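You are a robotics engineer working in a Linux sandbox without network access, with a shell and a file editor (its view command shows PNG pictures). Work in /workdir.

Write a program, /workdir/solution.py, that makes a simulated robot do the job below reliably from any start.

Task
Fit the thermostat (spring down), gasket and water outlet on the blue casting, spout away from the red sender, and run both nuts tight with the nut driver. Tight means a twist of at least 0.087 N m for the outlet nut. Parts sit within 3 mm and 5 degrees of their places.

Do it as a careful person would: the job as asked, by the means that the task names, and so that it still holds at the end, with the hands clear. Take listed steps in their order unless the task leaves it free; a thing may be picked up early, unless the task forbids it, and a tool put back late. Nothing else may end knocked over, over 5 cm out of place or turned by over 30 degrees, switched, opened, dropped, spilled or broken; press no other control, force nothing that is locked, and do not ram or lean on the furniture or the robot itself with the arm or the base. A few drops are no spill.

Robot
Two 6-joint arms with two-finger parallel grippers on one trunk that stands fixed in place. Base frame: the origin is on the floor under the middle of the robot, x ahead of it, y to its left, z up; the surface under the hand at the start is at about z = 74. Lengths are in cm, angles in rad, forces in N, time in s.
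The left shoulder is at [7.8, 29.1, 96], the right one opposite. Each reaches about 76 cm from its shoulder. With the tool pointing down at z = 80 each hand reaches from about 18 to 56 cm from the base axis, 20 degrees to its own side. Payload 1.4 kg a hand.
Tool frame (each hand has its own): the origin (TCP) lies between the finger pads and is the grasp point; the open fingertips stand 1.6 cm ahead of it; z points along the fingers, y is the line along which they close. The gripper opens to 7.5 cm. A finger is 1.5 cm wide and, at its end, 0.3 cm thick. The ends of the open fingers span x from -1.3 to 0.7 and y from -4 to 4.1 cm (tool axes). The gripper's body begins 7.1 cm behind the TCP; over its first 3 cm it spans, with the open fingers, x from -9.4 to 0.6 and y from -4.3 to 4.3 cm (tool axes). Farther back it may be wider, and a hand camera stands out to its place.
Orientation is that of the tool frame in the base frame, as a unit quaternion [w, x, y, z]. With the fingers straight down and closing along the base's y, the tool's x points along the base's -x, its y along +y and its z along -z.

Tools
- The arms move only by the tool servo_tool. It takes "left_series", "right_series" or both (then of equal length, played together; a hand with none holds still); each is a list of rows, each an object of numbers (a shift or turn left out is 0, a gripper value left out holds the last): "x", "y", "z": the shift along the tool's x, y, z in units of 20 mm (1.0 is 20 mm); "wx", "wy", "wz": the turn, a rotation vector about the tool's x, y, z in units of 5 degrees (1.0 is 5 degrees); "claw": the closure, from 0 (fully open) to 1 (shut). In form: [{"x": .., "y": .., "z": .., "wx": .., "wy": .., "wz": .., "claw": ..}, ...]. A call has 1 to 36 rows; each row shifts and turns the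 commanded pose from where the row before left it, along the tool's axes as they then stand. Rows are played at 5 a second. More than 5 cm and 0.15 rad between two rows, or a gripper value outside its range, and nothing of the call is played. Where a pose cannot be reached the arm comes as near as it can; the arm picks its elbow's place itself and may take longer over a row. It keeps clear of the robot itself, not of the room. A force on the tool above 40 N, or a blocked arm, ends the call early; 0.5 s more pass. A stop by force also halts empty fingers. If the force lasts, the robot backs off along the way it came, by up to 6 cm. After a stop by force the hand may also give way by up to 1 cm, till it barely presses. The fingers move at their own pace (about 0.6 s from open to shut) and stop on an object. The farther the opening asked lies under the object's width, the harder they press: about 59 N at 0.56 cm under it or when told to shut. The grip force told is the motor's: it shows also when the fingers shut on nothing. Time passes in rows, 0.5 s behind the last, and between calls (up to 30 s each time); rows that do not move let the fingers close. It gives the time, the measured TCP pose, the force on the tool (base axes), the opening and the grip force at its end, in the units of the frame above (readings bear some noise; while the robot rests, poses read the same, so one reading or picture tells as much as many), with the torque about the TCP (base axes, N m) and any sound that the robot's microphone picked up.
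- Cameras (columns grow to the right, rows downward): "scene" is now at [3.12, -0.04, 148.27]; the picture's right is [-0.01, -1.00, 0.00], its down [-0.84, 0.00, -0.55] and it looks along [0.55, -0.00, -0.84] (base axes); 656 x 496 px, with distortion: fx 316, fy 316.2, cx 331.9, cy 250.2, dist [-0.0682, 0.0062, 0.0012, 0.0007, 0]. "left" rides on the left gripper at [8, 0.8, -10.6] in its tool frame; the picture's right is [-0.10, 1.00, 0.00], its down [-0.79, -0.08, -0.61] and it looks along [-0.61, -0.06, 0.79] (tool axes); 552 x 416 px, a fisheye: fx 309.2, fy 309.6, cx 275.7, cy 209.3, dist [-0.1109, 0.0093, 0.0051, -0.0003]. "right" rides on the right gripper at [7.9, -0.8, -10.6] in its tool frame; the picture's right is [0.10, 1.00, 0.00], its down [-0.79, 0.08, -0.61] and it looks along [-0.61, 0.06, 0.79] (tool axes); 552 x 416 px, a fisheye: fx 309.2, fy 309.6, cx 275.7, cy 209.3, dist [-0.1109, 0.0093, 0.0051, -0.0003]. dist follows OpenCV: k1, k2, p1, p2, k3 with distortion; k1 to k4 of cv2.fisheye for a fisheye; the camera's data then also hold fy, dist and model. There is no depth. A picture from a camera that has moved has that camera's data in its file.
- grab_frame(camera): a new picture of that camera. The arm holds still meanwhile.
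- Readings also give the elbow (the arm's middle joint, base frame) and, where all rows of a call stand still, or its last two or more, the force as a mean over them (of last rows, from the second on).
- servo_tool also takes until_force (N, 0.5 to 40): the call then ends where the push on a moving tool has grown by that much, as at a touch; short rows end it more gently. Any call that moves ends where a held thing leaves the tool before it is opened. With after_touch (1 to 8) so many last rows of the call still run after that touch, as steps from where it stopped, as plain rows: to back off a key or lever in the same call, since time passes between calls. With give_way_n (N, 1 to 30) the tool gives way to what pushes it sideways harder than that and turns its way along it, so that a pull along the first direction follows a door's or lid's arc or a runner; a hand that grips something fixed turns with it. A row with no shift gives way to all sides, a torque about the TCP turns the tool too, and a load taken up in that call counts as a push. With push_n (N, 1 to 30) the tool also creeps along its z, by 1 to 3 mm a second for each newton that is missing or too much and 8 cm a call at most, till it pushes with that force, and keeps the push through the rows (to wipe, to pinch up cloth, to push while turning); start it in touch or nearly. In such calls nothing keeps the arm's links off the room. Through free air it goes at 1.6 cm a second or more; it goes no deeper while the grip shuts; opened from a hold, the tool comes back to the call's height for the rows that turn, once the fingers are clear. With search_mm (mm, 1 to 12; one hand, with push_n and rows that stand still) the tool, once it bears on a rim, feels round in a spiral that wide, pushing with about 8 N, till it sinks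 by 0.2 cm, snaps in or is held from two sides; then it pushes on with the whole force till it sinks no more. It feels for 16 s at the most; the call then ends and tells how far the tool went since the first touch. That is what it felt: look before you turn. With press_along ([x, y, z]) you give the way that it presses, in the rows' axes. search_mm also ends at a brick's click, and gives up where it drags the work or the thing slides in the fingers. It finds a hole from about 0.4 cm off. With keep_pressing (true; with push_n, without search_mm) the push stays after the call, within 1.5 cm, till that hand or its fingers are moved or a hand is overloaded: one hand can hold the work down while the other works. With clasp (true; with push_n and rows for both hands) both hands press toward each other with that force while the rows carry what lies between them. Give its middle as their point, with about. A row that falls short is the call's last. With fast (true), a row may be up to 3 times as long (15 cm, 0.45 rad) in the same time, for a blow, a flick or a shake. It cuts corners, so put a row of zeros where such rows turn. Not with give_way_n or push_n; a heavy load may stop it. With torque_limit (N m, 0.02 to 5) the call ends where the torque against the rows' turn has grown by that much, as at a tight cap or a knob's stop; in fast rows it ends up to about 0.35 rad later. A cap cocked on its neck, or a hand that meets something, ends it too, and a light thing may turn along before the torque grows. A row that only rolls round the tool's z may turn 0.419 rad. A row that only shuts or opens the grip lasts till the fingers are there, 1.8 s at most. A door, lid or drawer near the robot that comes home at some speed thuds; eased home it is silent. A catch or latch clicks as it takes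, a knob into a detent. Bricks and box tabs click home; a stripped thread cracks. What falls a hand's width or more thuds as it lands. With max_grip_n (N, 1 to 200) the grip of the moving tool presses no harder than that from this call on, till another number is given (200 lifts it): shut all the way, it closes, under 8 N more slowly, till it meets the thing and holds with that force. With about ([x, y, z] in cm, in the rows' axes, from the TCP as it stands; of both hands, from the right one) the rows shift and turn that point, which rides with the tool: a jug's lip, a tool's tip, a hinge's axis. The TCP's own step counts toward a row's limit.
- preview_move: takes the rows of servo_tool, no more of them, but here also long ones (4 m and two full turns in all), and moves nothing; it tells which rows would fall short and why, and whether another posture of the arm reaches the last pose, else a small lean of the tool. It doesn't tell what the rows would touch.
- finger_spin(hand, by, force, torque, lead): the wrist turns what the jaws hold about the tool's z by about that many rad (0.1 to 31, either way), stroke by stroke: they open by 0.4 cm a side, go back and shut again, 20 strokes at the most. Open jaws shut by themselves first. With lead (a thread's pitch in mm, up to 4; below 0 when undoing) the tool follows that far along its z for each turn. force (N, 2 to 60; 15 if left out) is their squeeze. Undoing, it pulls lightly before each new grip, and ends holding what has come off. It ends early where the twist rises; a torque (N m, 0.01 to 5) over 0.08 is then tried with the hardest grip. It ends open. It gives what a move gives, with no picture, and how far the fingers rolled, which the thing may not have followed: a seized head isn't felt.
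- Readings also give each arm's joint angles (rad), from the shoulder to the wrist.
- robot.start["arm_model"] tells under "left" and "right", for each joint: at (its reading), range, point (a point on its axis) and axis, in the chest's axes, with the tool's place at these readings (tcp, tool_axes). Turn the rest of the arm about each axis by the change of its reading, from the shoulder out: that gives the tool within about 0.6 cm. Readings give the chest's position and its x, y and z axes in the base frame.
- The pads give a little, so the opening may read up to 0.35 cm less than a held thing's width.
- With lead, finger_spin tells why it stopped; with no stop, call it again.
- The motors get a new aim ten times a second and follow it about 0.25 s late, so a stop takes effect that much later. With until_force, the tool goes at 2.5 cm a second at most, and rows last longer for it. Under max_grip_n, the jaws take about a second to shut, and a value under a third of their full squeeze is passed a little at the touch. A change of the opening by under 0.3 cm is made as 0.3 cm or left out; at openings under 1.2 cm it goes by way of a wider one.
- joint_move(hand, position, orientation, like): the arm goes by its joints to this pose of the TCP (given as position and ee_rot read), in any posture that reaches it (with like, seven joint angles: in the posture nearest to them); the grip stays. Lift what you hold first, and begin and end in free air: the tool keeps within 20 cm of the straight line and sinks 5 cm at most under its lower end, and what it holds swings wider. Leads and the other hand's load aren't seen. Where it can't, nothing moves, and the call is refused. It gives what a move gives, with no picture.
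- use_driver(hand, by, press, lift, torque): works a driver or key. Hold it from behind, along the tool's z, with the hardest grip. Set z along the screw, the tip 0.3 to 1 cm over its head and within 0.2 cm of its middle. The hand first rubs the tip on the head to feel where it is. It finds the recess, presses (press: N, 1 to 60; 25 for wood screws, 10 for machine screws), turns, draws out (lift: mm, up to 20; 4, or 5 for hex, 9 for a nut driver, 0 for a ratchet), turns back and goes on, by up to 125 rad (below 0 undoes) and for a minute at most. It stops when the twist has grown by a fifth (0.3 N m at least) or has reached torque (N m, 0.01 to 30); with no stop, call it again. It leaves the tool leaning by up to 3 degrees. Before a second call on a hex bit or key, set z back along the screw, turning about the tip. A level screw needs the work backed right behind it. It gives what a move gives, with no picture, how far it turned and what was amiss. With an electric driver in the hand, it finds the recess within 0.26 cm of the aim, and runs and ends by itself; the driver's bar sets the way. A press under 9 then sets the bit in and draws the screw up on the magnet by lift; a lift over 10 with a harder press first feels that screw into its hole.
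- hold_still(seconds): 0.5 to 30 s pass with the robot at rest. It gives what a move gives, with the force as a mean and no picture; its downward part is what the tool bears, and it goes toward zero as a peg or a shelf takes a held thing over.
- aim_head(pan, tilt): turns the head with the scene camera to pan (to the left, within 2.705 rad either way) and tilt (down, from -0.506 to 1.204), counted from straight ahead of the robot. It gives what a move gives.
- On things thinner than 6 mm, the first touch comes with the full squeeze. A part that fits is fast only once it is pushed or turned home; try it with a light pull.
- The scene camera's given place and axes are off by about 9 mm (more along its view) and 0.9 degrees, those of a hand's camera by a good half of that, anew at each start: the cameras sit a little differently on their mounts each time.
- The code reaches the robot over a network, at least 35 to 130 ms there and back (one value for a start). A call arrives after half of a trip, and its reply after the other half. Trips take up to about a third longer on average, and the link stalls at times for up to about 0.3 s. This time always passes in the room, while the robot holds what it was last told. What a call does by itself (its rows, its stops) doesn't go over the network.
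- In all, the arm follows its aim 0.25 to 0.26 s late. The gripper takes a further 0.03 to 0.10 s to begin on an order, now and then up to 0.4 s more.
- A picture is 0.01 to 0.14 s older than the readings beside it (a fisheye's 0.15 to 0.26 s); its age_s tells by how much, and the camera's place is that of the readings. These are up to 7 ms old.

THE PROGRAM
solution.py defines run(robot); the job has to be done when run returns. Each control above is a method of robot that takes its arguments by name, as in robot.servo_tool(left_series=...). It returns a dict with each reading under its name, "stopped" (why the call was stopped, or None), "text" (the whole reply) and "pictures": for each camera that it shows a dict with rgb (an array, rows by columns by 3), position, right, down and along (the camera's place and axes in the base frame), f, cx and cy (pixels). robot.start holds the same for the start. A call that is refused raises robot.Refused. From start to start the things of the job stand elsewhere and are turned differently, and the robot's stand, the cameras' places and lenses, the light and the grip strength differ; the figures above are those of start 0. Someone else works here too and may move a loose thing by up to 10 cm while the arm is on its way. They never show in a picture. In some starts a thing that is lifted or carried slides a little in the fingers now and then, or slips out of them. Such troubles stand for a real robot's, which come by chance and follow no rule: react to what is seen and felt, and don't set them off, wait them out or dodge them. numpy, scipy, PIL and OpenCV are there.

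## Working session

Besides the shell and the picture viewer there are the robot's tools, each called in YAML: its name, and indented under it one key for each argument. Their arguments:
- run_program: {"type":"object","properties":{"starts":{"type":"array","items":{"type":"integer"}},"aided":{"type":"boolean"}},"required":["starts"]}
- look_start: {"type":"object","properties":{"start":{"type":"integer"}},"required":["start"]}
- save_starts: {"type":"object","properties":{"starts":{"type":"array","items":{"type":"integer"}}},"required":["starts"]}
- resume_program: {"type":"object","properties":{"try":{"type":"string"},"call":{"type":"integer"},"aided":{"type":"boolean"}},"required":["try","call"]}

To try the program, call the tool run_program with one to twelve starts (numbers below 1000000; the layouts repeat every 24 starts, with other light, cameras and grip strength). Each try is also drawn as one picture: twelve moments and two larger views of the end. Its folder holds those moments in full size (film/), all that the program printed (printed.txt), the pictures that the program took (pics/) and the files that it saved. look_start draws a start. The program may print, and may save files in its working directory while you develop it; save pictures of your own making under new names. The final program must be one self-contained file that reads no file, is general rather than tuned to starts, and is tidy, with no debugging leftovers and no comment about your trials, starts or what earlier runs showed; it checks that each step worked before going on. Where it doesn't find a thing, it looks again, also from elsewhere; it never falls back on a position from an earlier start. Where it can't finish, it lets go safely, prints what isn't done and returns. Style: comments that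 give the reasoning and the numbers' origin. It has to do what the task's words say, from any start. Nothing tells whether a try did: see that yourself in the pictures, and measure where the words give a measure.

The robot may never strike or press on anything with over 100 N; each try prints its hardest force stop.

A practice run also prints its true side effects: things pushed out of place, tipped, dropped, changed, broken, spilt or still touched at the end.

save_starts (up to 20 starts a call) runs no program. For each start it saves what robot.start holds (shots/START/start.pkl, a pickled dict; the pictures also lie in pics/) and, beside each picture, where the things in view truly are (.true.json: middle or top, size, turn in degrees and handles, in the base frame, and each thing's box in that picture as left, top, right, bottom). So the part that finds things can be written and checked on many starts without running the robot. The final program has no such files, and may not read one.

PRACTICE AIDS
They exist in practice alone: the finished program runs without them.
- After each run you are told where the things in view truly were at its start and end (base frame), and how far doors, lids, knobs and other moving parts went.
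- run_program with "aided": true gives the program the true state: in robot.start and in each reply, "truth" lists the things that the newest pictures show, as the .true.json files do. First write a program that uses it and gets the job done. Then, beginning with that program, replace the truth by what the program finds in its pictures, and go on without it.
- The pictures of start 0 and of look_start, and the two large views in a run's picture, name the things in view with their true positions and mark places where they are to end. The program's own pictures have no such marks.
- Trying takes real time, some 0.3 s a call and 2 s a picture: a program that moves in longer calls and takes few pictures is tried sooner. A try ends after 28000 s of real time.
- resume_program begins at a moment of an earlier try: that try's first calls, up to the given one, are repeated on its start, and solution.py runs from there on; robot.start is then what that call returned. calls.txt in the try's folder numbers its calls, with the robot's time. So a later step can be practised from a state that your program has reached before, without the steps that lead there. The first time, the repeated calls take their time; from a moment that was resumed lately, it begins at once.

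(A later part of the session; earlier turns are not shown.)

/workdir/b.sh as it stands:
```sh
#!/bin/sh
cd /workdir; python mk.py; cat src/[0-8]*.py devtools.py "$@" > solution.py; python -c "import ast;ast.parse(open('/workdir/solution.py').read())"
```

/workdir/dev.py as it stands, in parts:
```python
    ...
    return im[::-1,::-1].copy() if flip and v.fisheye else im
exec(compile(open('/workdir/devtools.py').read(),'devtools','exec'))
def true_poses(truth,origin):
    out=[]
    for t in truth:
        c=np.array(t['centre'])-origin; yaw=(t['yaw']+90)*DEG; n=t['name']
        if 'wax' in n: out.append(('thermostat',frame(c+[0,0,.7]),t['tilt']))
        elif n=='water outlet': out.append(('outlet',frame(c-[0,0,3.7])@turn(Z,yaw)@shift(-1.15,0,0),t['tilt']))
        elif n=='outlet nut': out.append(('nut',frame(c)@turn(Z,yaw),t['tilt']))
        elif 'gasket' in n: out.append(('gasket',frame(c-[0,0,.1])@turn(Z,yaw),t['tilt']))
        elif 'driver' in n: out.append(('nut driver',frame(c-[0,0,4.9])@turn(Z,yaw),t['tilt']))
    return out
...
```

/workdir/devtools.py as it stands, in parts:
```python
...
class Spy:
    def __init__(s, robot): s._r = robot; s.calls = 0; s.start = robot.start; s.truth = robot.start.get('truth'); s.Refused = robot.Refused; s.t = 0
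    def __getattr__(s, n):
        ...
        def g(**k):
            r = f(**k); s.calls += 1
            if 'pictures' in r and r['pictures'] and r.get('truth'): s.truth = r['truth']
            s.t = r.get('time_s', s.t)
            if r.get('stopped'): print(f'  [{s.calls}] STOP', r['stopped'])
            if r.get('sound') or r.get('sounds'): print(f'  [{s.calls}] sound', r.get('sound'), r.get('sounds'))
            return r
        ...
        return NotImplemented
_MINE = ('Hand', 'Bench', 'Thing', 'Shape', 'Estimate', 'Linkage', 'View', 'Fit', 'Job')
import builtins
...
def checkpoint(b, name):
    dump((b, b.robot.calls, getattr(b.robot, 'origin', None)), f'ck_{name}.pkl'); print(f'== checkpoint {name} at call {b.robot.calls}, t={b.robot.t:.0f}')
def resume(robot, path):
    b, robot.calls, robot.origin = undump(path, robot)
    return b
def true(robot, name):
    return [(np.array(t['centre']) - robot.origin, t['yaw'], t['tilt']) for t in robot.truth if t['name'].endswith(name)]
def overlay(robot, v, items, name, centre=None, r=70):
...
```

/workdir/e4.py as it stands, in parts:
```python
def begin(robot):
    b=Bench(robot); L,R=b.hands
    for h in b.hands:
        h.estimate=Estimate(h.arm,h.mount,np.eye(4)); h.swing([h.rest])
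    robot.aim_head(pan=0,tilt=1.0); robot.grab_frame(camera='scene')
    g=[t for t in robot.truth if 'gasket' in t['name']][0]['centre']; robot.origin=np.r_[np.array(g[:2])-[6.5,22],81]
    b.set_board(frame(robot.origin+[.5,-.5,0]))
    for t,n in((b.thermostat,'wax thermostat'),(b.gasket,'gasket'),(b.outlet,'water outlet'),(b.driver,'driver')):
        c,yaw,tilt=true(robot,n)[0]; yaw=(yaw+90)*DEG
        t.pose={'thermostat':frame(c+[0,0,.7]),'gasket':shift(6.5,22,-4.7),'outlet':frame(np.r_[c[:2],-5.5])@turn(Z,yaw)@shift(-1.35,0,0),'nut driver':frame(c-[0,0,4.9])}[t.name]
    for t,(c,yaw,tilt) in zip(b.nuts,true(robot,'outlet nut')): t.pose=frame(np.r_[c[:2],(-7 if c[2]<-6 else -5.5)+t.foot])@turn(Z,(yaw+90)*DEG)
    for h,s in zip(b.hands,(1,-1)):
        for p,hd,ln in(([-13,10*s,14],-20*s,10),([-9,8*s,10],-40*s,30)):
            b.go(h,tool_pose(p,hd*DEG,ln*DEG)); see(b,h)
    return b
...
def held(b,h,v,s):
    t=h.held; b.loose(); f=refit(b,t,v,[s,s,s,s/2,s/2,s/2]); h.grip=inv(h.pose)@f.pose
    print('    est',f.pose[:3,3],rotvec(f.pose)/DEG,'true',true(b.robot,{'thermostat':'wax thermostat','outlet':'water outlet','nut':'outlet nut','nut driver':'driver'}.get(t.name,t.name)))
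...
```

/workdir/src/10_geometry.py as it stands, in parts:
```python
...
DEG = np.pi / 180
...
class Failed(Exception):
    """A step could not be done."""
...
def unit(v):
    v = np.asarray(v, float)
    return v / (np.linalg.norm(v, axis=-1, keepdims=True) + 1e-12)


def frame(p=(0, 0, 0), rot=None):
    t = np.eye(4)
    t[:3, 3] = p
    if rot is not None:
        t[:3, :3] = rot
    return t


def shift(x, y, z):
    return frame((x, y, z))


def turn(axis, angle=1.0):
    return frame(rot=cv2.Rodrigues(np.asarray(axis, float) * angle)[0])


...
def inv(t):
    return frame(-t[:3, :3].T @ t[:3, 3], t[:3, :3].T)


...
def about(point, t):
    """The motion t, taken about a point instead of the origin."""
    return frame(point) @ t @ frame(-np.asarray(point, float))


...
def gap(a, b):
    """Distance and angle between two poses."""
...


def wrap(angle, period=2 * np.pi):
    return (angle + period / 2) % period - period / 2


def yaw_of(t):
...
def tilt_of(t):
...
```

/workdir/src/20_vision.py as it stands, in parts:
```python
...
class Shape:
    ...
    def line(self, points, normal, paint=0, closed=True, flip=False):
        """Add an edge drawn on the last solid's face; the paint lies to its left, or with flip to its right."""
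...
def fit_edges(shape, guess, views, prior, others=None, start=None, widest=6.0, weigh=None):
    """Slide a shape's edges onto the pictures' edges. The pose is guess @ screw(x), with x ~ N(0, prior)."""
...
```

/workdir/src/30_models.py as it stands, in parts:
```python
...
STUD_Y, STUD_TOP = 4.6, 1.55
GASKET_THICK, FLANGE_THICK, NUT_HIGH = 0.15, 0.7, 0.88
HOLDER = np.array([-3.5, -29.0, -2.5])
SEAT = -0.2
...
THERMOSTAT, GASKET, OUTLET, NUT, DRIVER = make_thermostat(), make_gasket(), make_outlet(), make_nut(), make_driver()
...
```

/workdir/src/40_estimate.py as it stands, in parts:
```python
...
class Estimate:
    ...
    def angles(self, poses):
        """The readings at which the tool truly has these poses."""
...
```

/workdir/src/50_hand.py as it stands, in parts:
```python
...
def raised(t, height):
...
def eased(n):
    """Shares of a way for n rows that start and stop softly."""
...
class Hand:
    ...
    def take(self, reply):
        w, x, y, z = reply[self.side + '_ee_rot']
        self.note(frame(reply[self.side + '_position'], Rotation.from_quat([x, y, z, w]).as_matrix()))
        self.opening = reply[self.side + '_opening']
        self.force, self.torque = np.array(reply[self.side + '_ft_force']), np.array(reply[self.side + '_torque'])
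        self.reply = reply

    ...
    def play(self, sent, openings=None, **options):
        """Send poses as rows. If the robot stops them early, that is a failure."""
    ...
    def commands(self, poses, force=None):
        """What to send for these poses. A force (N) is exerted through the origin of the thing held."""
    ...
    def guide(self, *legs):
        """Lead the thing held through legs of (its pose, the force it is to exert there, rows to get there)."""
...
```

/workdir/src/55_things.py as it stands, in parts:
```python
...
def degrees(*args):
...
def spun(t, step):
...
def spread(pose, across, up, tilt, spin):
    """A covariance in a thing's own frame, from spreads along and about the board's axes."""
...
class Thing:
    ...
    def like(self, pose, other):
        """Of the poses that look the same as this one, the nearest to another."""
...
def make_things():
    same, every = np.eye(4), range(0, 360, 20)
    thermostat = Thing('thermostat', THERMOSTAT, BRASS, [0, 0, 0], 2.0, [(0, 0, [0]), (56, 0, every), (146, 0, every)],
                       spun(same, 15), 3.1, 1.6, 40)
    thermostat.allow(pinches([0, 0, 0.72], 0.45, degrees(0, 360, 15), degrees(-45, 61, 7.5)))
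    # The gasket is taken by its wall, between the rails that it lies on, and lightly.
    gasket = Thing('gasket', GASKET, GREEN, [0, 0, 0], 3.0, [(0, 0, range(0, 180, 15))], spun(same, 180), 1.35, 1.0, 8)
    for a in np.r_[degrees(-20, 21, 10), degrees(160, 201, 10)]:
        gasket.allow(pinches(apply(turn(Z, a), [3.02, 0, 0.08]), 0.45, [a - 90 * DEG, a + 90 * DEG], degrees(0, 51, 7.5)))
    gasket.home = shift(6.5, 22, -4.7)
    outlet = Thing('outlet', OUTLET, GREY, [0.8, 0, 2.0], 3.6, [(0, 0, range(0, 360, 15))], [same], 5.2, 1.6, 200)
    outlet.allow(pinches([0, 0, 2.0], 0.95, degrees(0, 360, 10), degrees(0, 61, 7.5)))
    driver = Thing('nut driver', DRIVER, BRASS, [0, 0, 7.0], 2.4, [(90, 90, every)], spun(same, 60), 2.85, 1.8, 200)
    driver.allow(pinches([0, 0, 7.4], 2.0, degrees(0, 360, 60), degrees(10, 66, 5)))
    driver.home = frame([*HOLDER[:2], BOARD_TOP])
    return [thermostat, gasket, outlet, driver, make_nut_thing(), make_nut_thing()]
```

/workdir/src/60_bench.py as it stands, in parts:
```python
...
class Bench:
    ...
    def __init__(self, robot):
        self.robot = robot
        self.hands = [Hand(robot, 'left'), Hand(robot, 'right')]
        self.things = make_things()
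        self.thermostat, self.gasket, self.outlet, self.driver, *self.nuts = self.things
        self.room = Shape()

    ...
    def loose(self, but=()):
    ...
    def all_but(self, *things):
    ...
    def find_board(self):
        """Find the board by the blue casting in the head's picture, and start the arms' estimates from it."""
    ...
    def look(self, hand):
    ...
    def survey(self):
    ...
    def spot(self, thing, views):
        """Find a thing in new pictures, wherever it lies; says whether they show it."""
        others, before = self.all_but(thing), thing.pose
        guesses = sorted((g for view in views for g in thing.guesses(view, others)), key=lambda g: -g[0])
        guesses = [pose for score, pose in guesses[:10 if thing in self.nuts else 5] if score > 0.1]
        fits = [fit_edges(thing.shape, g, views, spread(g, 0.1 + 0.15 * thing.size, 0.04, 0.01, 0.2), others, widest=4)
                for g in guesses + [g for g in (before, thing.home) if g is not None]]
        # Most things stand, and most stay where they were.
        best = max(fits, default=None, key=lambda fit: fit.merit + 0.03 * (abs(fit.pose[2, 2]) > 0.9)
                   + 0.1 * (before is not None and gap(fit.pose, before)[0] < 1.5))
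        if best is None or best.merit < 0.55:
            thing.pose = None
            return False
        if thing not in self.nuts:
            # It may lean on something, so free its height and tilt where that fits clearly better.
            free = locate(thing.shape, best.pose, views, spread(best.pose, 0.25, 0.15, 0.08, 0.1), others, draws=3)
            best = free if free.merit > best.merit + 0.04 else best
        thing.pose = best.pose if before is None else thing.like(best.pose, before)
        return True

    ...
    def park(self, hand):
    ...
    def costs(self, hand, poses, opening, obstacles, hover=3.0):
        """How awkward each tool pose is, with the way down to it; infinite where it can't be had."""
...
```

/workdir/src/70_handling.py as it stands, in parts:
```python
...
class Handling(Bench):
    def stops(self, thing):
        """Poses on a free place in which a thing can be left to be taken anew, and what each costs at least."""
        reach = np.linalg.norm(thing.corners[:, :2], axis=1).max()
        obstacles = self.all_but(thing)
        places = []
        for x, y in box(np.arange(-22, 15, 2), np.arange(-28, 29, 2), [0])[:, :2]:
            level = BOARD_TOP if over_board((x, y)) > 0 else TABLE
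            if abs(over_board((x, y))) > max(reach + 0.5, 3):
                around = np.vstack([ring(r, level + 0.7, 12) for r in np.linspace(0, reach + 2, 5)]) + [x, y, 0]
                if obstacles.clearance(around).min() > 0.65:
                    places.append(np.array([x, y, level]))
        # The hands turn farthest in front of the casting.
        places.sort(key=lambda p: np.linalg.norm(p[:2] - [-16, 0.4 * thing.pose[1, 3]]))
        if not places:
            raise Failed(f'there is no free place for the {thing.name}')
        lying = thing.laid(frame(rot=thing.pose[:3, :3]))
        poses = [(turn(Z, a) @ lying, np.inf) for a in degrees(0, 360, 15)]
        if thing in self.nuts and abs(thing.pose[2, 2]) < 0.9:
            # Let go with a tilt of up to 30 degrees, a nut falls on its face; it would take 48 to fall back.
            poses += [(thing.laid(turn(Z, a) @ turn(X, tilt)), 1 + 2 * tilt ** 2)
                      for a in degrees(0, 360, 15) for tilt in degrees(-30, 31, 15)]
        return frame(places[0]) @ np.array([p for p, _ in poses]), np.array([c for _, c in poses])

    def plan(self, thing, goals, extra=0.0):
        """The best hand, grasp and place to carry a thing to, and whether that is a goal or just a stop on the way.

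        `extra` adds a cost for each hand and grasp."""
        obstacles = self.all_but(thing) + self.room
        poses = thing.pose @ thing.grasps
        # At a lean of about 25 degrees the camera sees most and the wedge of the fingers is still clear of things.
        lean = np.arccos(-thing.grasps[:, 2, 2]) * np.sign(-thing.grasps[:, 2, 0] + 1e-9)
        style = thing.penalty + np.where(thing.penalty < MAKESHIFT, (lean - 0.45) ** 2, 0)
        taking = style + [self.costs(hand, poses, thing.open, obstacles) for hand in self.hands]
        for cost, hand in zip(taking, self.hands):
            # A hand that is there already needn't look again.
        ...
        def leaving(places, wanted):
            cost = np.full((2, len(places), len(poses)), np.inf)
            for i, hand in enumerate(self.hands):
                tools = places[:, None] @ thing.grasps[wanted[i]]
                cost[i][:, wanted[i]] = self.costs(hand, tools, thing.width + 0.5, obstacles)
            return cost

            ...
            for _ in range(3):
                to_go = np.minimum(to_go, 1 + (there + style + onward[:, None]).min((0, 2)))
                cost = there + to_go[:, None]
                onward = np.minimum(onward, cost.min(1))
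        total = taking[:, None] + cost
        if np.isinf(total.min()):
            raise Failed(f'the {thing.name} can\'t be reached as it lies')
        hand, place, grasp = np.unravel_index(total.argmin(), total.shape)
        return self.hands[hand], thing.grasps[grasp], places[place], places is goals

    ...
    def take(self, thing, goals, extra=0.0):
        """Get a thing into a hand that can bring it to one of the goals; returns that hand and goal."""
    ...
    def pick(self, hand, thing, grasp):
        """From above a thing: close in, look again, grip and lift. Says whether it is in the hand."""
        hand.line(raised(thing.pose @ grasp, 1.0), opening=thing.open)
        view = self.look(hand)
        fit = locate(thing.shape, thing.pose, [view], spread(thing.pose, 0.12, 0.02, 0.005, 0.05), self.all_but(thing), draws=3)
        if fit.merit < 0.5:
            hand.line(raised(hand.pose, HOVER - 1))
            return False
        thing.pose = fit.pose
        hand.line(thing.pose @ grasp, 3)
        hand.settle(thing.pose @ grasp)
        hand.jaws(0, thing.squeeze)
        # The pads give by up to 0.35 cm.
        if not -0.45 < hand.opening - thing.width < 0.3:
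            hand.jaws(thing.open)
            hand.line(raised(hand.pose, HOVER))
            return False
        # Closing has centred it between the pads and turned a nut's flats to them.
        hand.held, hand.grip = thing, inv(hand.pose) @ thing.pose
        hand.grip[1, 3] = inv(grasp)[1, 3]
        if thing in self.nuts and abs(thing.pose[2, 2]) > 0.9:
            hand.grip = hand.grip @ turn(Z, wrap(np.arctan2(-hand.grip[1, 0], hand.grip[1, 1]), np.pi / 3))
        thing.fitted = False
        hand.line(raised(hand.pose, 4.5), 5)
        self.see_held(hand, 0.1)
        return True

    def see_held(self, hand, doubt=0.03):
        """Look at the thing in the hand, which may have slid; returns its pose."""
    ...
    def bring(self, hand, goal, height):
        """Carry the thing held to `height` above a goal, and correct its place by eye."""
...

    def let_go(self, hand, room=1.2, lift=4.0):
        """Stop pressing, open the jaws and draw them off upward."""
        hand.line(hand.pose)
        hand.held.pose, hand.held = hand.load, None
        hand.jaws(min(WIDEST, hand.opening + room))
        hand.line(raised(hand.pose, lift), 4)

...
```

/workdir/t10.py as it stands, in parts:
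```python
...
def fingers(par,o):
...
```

```bash
cd /workdir && python - <<'EOF'
p='/workdir/src/70_handling.py'; s=open(p).read()
s=s.replace('''        `extra` adds a cost for each hand and grasp."""''','''        Each goal is a series of poses that must all be had; `extra` adds a cost for each hand and grasp."""''')
s=s.replace('''                tools = places[:, None] @ thing.grasps[wanted[i]]
                cost[i][:, wanted[i]] = self.costs(hand, tools, thing.width + 0.5, obstacles)''','''                tools = places[:, :, None] @ thing.grasps[wanted[i]]
                cost[i][:, wanted[i]] = self.costs(hand, tools, thing.width + 0.5, obstacles).max(1)''')
s=s.replace("        return frame(places[0]) @ np.array([p for p, _ in poses]), np","        return frame(places[0]) @ np.array([[p] for p, _ in poses]), np")
s=s.replace("thing.grasps[grasp], places[place], places is goals","thing.grasps[grasp], places[place, 0], places is goals")
s=s.replace('''    def let_go(self''','''    def rub(self, hand, pose, radius, force):
        """Press the thing held on and lead it round a spiral, out and back, so that it finds its place."""
        radii = radius * np.interp(np.arange(28), [0, 12, 19, 27], [0.3, 1, 1, 0])
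        spiral = [shift(r * np.cos(a), r * np.sin(a), 0) @ pose for r, a in zip(radii, degrees(0, 28 * 45, 45))]
        hand.guide((pose, 0 * Z, 3 + int(4 * gap(hand.load, pose)[0])), (pose, -force * Z, 3), *[(p, -force * Z, 1) for p in spiral])

    def let_go(self''')
open(p,'w').write(s)
p='/workdir/src/60_bench.py'; s=open(p).read()
s=s.replace("        thing.pose = best.pose if before is None else thing.like(best.pose, before)\n","""        stayed = before is not None and gap(thing.like(best.pose, before), before)[1] < 0.6
        thing.pose = thing.like(best.pose, before) if stayed else best.pose
""")
open(p,'w').write(s)
EOF
cat > src/80_job.py <<'EOF'


# ---------------------------------------------------------------- the job

FLANGE_TOP = GASKET_THICK + FLANGE_THICK
NUT_STARTED = STUD_TOP + NUT_HIGH / 2 - 0.11      # a nut sinks 0.11 cm onto the stud's chamfer before the thread takes it
NUT_TIGHT = FLANGE_TOP + NUT_HIGH / 2
SOCKET_DEPTH = 0.82
PITCH = 0.1
STROKE = 60 * DEG                                 # from one pair of the handle's flats to the next
# A seated nut resists by 0.009 N m more with each degree. The reading wanders by 0.05 N m, so a rise of 0.25 is
# safely over the 0.087 asked for, and with half a stroke more still far from the 1.5 that the thread bears.
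TIGHT = 0.25


class Job(Handling):

    def check(self, hand, thing, goal, across, up, tilt):
        """Look whether a thing that has been let go lies at its goal; it then counts as fitted."""
        thing.pose = goal
        view = self.look(hand)
        fit = locate(thing.shape, goal, [view], spread(goal, 0.1, 0.15, 0.04, 0.04), self.all_but(thing))
        off = fit.pose[:3, 3] - goal[:3, 3]
        if fit.merit < 0.5 or np.hypot(*off[:2]) > across or off[2] > up or tilt_of(fit.pose) > tilt * DEG:
            thing.pose = fit.pose if fit.merit > 0.5 else goal
            raise Failed(f'the {thing.name} is not in its place')
        thing.fitted = True

    def lower(self, hand, goal, height, radius, force, down):
        """Work the thing held into its place, till it is seen to be less than `down` above it."""
        for wider in (1, 1.4, 1.8):
            self.bring(hand, goal, height)
            self.rub(hand, goal, wider * radius, force)
            pose = self.see_held(hand)
            if pose[2, 3] < goal[2, 3] + down and np.hypot(*(pose - goal)[:2, 3]) < 0.3:
                return
        raise Failed(f'the {hand.held.name} does not go into its place')

    def fit_thermostat(self):
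        hand, goal = self.take(self.thermostat, spun(shift(0, 0, SEAT), 15)[:, None])
        self.bring(hand, goal, 3.2)             # the spring's end just above the face
        self.lower(hand, goal, 0.8, 0.4, 7, 0.11)
        self.let_go(hand, 1.0)
        self.check(hand, self.thermostat, goal, 0.2, 0.13, 2.5)

    def fit_gasket(self):
        # The fingertips stand out below the gasket, so it is let go on the studs, half a centimetre up.
        hand, goal = self.take(self.gasket, spun(shift(0, 0, 0.55), 180)[:, None])
        self.lower(hand, goal, 1.4, 0.2, 1.5, 0.6)
        self.let_go(hand, 0.8)
        self.check(hand, self.gasket, raised(goal, -0.55), 0.25, 0.22, 3.5)

    def fit_outlet(self):
        hand, goal = self.take(self.outlet, shift(0, 0, GASKET_THICK)[None, None])
        self.lower(hand, goal, 1.8, 0.25, 4, 0.35)
        self.let_go(hand, 1.0)
        self.check(hand, self.outlet, goal, 0.25, 0.25, 3)

    def start_nut(self, nut, side):
        """Set a nut on a stud and give it its first part of a turn with the fingers."""
        twist = turn(Z, -30 * DEG)
        goals = spun(shift(0, side * STUD_Y, NUT_STARTED), 10)
        hand, goal = self.take(nut, np.stack([goals, goals @ twist], 1))
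        for radius in (0.25, 0.35, 0.45, 0.35):
            self.bring(hand, goal, 0.5)
            self.rub(hand, goal, radius, 6)
            # Once the thread has it, it stays down under a light pull.
            hand.guide((goal @ twist, -5 * Z, 8), (goal @ twist, 8 * Z, 5))
            pose = self.see_held(hand)
            if np.hypot(*(pose - goal)[:2, 3]) < 0.2 and abs(pose[2, 3] - NUT_STARTED) < 0.18:
                break
        else:
            raise Failed('a nut does not catch on its stud')
        hand.guide((pose, 0 * Z, 3))
        goal = frame(goal[:3, 3]) @ turn(Z, yaw_of(hand.load))
        self.let_go(hand, 0.9, 2.5)
        self.check(hand, nut, goal, 0.2, 0.3, 12)

    # -- the nut driver

    def arcs(self, place):
        """For each heading of the driver at a place, the poses that it passes in turning in and in its strokes."""
        return np.array([[raised(start, z) @ turn(Z, a * DEG) for z, a in ((0, 0), (0, -40), (0, -80), (-1, 0), (-1, -80))]
                         for start in spun(frame(place), 10)])

    def stud(self, nut):
        return np.r_[nut.pose[:2, 3], NUT_STARTED + NUT_HIGH / 2]

    def take_driver(self):
        """Take the driver with a hand and a lean that will do for both nuts."""
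        driver, obstacles = self.driver, self.all_but(self.driver) + self.room
        first, second = (self.arcs(self.stud(nut)) for nut in self.nuts)
        extra = [self.costs(hand, second[:, :, None] @ driver.grasps, driver.open, obstacles).max(1).min(0) for hand in self.hands]
        return self.take(driver, first, np.array(extra))[0]

    def hook_in(self, hand, goal, tilt, twist, depth):
        """Get the socket's mouth from the top of a nut or hole (goal) `depth` down over or into it.

        Tilted, its low rim drops over the edge even when some millimetres off; drawn along it centres itself."""
        back = -unit((goal @ inv(hand.grip))[:3, 2] * [1, 1, 0])

        def pose(aside, up, tilt, twist=0.0):
            return frame(aside * back + up * Z) @ about(goal[:3, 3], turn(np.cross(Z, back), tilt)) @ goal @ turn(Z, twist)

        self.bring(hand, pose(0.3, 0, tilt), 0.8)
        hand.guide((pose(0.3, -0.5, tilt), 0 * Z, 5), (pose(0.3, -0.5, tilt), -2 * Z, 3), (pose(0, -0.4, tilt), -2 * Z - 2 * back, 5),
                   (pose(0, -0.4, 0), -3 * Z - back, 8), (pose(0, -0.7, 0, 0.4 * twist), -3 * Z, 5),
                   (pose(0, -depth, 0, twist), -2 * Z, 5), (pose(0, -depth - 0.1, 0, twist), 0 * Z, 3))
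        reached = self.see_held(hand, 0.05)
        return reached[2, 3] < goal[2, 3] - 0.45 and np.hypot(*(reached - goal)[:2, 3]) < 0.4

    def engage(self, hand, nut):
        """Set the socket on a nut; returns the driver's pose at the end of a stroke."""
        arcs = self.arcs(self.stud(nut))
        cost = self.costs(hand, arcs @ inv(hand.grip), self.driver.open, self.all_but(self.driver) + self.room).max(1)
        if np.isinf(cost.min()):
            raise Failed('there is no room to turn the nut driver')
        start = frame(nut.pose[:3, 3] + NUT_HIGH / 2 * Z) @ turn(Z, yaw_of(arcs[cost.argmin(), 0]))
        for _ in range(4):
            # The socket takes the nut when the handle's flats are in line with the nut's.
            behind = (yaw_of(start) - yaw_of(nut.pose)) % STROKE
            if self.hook_in(hand, start @ turn(Z, -behind), 9 * DEG, -22 * DEG, 1.2):
                return raised(start, -SOCKET_DEPTH) @ turn(Z, -max(behind + 22 * DEG, 70 * DEG))
            # It may have dragged the nut round.
            hand.line(raised(hand.pose, 2.5), 3)
            view, others = self.look(hand), self.all_but(nut)
            fits = [fit_edges(NUT, nut.pose @ turn(Z, a), [view], [0.04, 0.04, 0.05, 0.005, 0.005, 0.15], others, widest=3)
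                    for a in degrees(0, 60, 10)]
            nut.pose = frame(nut.pose[:3, 3]) @ turn(Z, yaw_of(max(fits, key=lambda fit: fit.merit).pose))
        raise Failed('the socket does not go over the nut')

    def arc(self, hand, pose, start, end):
        """What to send to turn the driver from one angle to another."""
        rows = eased(2 + int(abs(end - start) / 0.1))
        return hand.commands([pose @ turn(Z, start + s * (end - start)) @ inv(hand.grip) for s in rows])

    def drive(self, hand, end):
        """Turn the nut down stroke by stroke till it is tight. The driver stands on the nut while the jaws go back."""
        # Friction keeps a hand 0.25 cm above its aim on the way down.
        end = raised(end, -0.25)
        hand.play(self.arc(hand, end, wrap(yaw_of(hand.load) - yaw_of(end)), 0))
        torques = []
        for _ in range(round((NUT_STARTED - NUT_TIGHT) / PITCH * 6) + 8):
            back = [hand.sent] * 3 + self.arc(hand, end, 0, STROKE)
            ahead = back[-1:] * 5 + self.arc(hand, end, STROKE, STROKE / 2)
            hand.play(back + ahead, [self.driver.open] * (len(back) + 1) + [0] * (len(ahead) - 1), max_grip_n=200)
            for rest in ([], self.arc(hand, end, STROKE / 2, 0)):
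                if rest:
                    hand.play(rest)
                if abs(hand.opening - self.driver.width) > 0.45:
                    raise Failed('the nut driver is not between the fingers')
                if hand.torque[2] > TIGHT + min(0.2, np.median(torques) if len(torques) > 5 else 0.2):
                    return
                torques.append(hand.torque[2])
            end = raised(end, -PITCH / 6)
        raise Failed('a nut does not come tight')

    def tighten(self, nut):
        hand = next((hand for hand in self.hands if hand.held is self.driver), None) or self.take_driver()
        self.drive(hand, self.engage(hand, nut))
        hand.line(hand.pose)
        seated = shift(*nut.pose[:2, 3], NUT_TIGHT) @ turn(Z, yaw_of(hand.load))
        hand.line(raised(hand.pose, 3), 2)
        nut.pose = seated
        self.see_held(hand, 0.2)
        self.check(hand, nut, seated, 0.2, 0.22, 12)

    def return_driver(self):
        driver = self.driver
        hand = next((hand for hand in self.hands if hand.held is driver), None)
        tops = spun(frame(HOLDER), 10)
        goals = np.stack([tops, raised(tops, -3)], 1)
        hand = hand or self.take(driver, goals)[0]
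        cost = self.costs(hand, goals @ inv(hand.grip), driver.open, self.all_but(driver) + self.room).max(1)
        top = tops[cost.argmin()]
        for _ in range(4):
            if self.hook_in(hand, top, 12 * DEG, 0, 1.2):
                break
            hand.line(raised(hand.pose, 2), 3)
        else:
            raise Failed('the nut driver does not go into its holder')
        hand.guide((raised(top, -3), -3 * Z, 10))
        self.see_held(hand, 0.05)
        self.let_go(hand, 1.8, 5.5)
        self.check(hand, driver, raised(top, -3), 0.3, 0.6, 8)

    # -- all of it

    def recover(self):
        """After a failed step: get the hands up and find out what they still hold."""
        for hand in self.hands:
            if hand.held and hand.opening < 0.5 * hand.held.width:
                hand.held.pose, hand.held = None, None
            if hand.pose[2, 3] < 8:
                hand.line(raised(hand.pose, 3), 3)

    def attempt(self, step, *args):
        for tries_left in (3, 2, 1, 0):
            try:
                return step(*args)
            except Failed as trouble:
                if not tries_left:
                    raise
                print(f'Trying again, since {trouble}.')
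                self.recover()

    def steps(self):
        return [('the thermostat', self.fit_thermostat), ('the gasket', self.fit_gasket), ('the outlet', self.fit_outlet),
                ('starting the left nut', lambda: self.start_nut(self.nuts[0], 1)),
                ('starting the right nut', lambda: self.start_nut(self.nuts[1], -1)),
                ('tightening the left nut', lambda: self.tighten(self.nuts[0])),
                ('tightening the right nut', lambda: self.tighten(self.nuts[1])),
                ('putting the nut driver back', self.return_driver)]
EOF
cat >> devtools.py <<'EOF'
def log(*a):
    with open('log.txt', 'a') as f: print(*a, file=f)
def truth_of(robot, t):
    if not robot.truth or getattr(robot, 'origin', None) is None: return ''
    n = {'thermostat': 'wax thermostat', 'outlet': 'water outlet', 'nut': 'outlet nut', 'nut driver': 'driver'}.get(t.name, t.name)
    c = true(robot, n)
    if not c: return ' true ?'
    if t.pose is not None: c = [min(c, key=lambda k: np.linalg.norm(k[0] - t.pose[:3, 3]))]
    return ' true ' + ' '.join('%s y%d t%d' % (k[0].round(1), wrap((k[1] + 90) * DEG) / DEG, k[2]) for k in c)
def ps(p): return 'None' if p is None else '%s y%.0f t%.1f' % (p[:3, 3], yaw_of(p) / DEG, tilt_of(p) / DEG)
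_last = {}
def hook(cls, name, after=None, before=None):
    f = getattr(cls, name)
    def g(self, *a, **k):
        if before: before(self, *a, **k)
        t0 = time.process_time(); r = f(self, *a, **k); _last['cpu_' + name] = _last.get('cpu_' + name, 0) + time.process_time() - t0
        if after: after(self, r, *a, **k)
        return r
    setattr(cls, name, g)
def instrument():
    global locate
    loc = locate
    def locate(*a, **k):
        f = loc(*a, **k); _last['fits'] = _last.get('fits', [])[-1:] + [f]; return f
    def L(s, *a): log('[%d]' % s.robot.calls, *a)
    def looked(s, v, h):
        _last['view'] = v
        g = [t for t in s.robot.truth or [] if 'parts board' in t['name']]
        if not v.fit or v.fit.share < .6: L(s, '  POOR LOOK', h.side, v.fit and '%.2f %d' % (v.fit.share, v.fit.count))
        elif np.linalg.norm(h.pose[:3, 3] - _last['p'][:3, 3]) > .25: L(s, '  look jump', h.side, h.pose[:3, 3] - _last['p'][:3, 3], '%.2f' % v.fit.share)
    hook(Bench, 'look', looked, lambda s, h: _last.update(p=h.pose))
    def pic(s, t, tag):
        if t.pose is not None: overlay(s.robot, _last['view'], [(t.shape, t.pose, s.all_but(t))], tag + '_' + t.name.replace(' ', ''), t.pose[:3, 3], 40 if t.name == 'nut' else 140)
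    def spotted(s, r, t, vs):
        L(s, ' spot', t.name, ps(t.pose), truth_of(s.robot, t))
        if len(vs) == 1: pic(s, t, 'spot')
    hook(Bench, 'spot', spotted)
    hook(Bench, 'find', None, lambda s, t, n: L(s, ' FIND', t.name))
    def planned(s, r, t, *a, **k):
        h, g, p, fin = r; T = t.pose @ g; i = abs(t.grasps - g).sum((1, 2)).argmin()
        L(s, ' plan', t.name, h.side, 'pen %.1f lean %.0f' % (t.penalty[i], np.arccos(-T[2, 2]) / DEG), 'q', (h.estimate.angles(T) / DEG).round(), '->', (h.estimate.angles(p @ g) / DEG).round(), 'goal' if fin else 'STOP ' + ps(p))
    hook(Handling, 'plan', planned)
    hook(Handling, 'pick', lambda s, r, h, t, g: L(s, ' pick', t.name, r, h.opening))
    def seen(s, r, h, *a):
        s.loose(); L(s, '  held', ps(r), 'm', *['%.2f' % f.merit for f in _last['fits']], 'dg', (inv(_last['g']) @ h.grip)[:3, 3], 'F', h.force, truth_of(s.robot, h.held)); pic(s, h.held, 'held')
    hook(Handling, 'see_held', seen, lambda s, h, *a: _last.update(g=h.grip))
    hook(Handling, 'rub', lambda s, r, h, p, rad, f: L(s, ' rubbed', rad, f, ps(h.load)))
    hook(Job, 'hook_in', lambda s, r, *a: L(s, ' hook_in', r))
    c = Job.check
    def check(s, h, t, goal, *a):
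        try: c(s, h, t, goal, *a)
        finally: f = _last['fits'][-1]; L(s, ' check', t.name, ps(f.pose), 'm %.2f' % f.merit, truth_of(s.robot, t)); pic(s, t, 'check')
    Job.check = check
    d = Job.drive
    def drive(s, h, end):
        s.robot.tq = []
        try: d(s, h, end)
        finally: L(s, ' drive', len(s.robot.tq), np.array([r[h.side + '_torque'][2] for r in s.robot.tq])[np.r_[0:4, -8:0] if len(s.robot.tq) > 8 else slice(None)], 'open', *np.percentile([r[h.side + '_opening'] for r in s.robot.tq], [0, 50, 100])); s.robot.tq = None
    Job.drive = drive
    hook(Job, 'recover', None, lambda s: L(s, ' RECOVER', sys.exc_info()[1]))
    hook(Bench, 'travel'); hook(Bench, 'costs')
import sys, traceback
def dev_run(robot, ck=None, first=0, last=99):
    robot = Spy(robot); instrument(); t0 = time.time()
    if ck: job = resume(robot, ck)
    else:
        job = Job(robot); job.find_board()
        g = [t for t in robot.truth or [] if 'gasket' in t['name']]
        robot.origin = np.r_[np.array(g[0]['centre'][:2]) - [6.5, 22], 81] if g else None
        job.survey()
    name = ''
    try:
        for i, (name, step) in list(enumerate(job.steps()))[first:last]:
            checkpoint(job, str(i)); log('==', i, name, 'call', robot.calls, 't=%.0f' % robot.t, 'real %.0f' % (time.time() - t0))
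            job.attempt(step)
        checkpoint(job, 'end')
        for h in job.hands: job.park(h)
        print('DONE')
    except Exception as e:
        log(traceback.format_exc()); print('FAILED', name, repr(e))
    log('real %.0f cpu %.0f' % (time.time() - t0, time.process_time()), {k: round(v) for k, v in _last.items() if k.startswith('cpu')})
EOF
python - <<'EOF'
s=open('/workdir/devtools.py').read()
s=s.replace("; print(f'== checkpoint {name} at call {b.robot.calls}, t={b.robot.t:.0f}')","")
s=s.replace("s.Refused = robot.Refused; s.t = 0","s.Refused = robot.Refused; s.t = 0; s.tq = None")
s=s.replace("            s.t = r.get('time_s', s.t)\n","            s.t = r.get('time_s', s.t)\n            if s.tq is not None: s.tq.append(r)\n")
s=s.replace("print(f'  [{s.calls}] STOP'","log(f'[{s.calls}] STOPPED'").replace("if r.get('sound') or r.get('sounds'): print(f'  [{s.calls}] sound', r.get('sound'), r.get('sounds'))","tail = r.get('text', '').split('head pan, tilt')[-1].split(']', 1)[-1].strip() if 'head pan, tilt' in r.get('text', '') else ''\n            if n == 'servo_tool' and tail and 'mean' not in tail: log(f'[{s.calls}] TEXT', tail[:200])")
s=s.replace("'Fit', 'Job')","'Fit', 'Job', 'Handling')")
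open('/workdir/devtools.py','w').write(s)
EOF
echo "def run(robot): dev_run(robot)" > x.py; ./b.sh x.py
```

```text
(no output)
```

run_program:
  starts: [2,13]
  aided: true

```text
start 2: the program ran to its end; ended at 764 s after 309 calls; force stops 0; side effects: none; picture: runs/024_start2/film.png
truly, at the start (base frame, cm): brass wax thermostat middle [35.2, -0.1, 75.8], turned 169.0 degrees; outlet gasket middle [56.0, 24.0, 76.4], turned -90.0 degrees; water outlet middle [59.9, -16.4, 79.2], turned -99.0 degrees; outlet nut middle [37.6, 5.0, 74.4], turned 54.0 degrees; outlet nut middle [40.8, -15.0, 75.9], turned 28.0 degrees; stubby nut driver middle [46.0, -27.0, 80.4], turned -90.0 degrees; water jacket casting middle [48.7, 3.0, 79.0], turned -90.0 degrees; thermostat parts board middle [54.5, 2.0, 76.2], turned -90.0 degrees
truly, at the end (base frame, cm): outlet gasket middle [49.5, 2.0, 81.1], turned -90.0 degrees; water outlet middle [50.8, 1.9, 84.9], turned -90.0 degrees; outlet nut middle [49.4, 6.6, 82.3], turned -16.0 degrees; outlet nut middle [49.5, -2.6, 82.9], turned 51.0 degrees; stubby nut driver middle [49.3, 6.9, 86.9], turned -16.0 degrees; water jacket casting middle [48.6, 3.0, 79.0], turned -90.0 degrees; thermostat parts board middle [54.5, 2.0, 76.2], turned -90.0 degrees; thermostat leaflet middle [81.0, 2.0, 87.3], turned -90.0 degrees
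Trying again, since the socket does not go over the nut.
Trying again, since the nut is not in its place.
Trying again, since the nut driver is not between the fingers.
FAILED tightening the left nut Failed("the nut driver can't be made out in the hand")

start 13: the program ran to its end; ended at 814 s after 318 calls; force stops 0; side effects: th driver is still touched; picture: runs/024_start13/film.png
truly, at the start (base frame, cm): brass wax thermostat middle [37.0, 17.2, 75.8], turned 142.0 degrees; outlet gasket middle [56.0, 24.0, 76.4], turned -90.0 degrees; water outlet middle [56.4, -18.0, 79.2], turned -90.0 degrees; outlet nut middle [35.7, -16.5, 74.4], turned -121.0 degrees; outlet nut middle [37.5, -6.1, 74.4], turned -31.0 degrees; stubby nut driver middle [46.0, -27.0, 80.4], turned -90.0 degrees; water jacket casting middle [48.7, 3.0, 79.0], turned -90.0 degrees; thermostat parts board middle [54.5, 2.0, 76.2], turned -90.0 degrees
truly, at the end (base frame, cm): outlet gasket middle [48.8, 1.8, 81.8], turned -90.0 degrees; water outlet middle [49.8, 1.6, 85.7], turned -90.0 degrees; outlet nut middle [48.7, -2.8, 83.4], turned -129.0 degrees; outlet nut middle [48.7, 6.4, 83.2], turned -114.0 degrees; stubby nut driver middle [47.9, 6.1, 87.9], turned -57.0 degrees; water jacket casting middle [48.2, 2.9, 79.7], turned -90.0 degrees; thermostat parts board middle [54.5, 2.0, 76.2], turned -90.0 degrees; thermostat leaflet middle [81.0, 2.0, 87.3], turned -90.0 degrees
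Trying again, since the nut is not in its place.
Trying again, since the socket does not go over the nut.
Trying again, since the nut is not in its place.
FAILED tightening the left nut Failed('there is no room to turn the nut driver')
```

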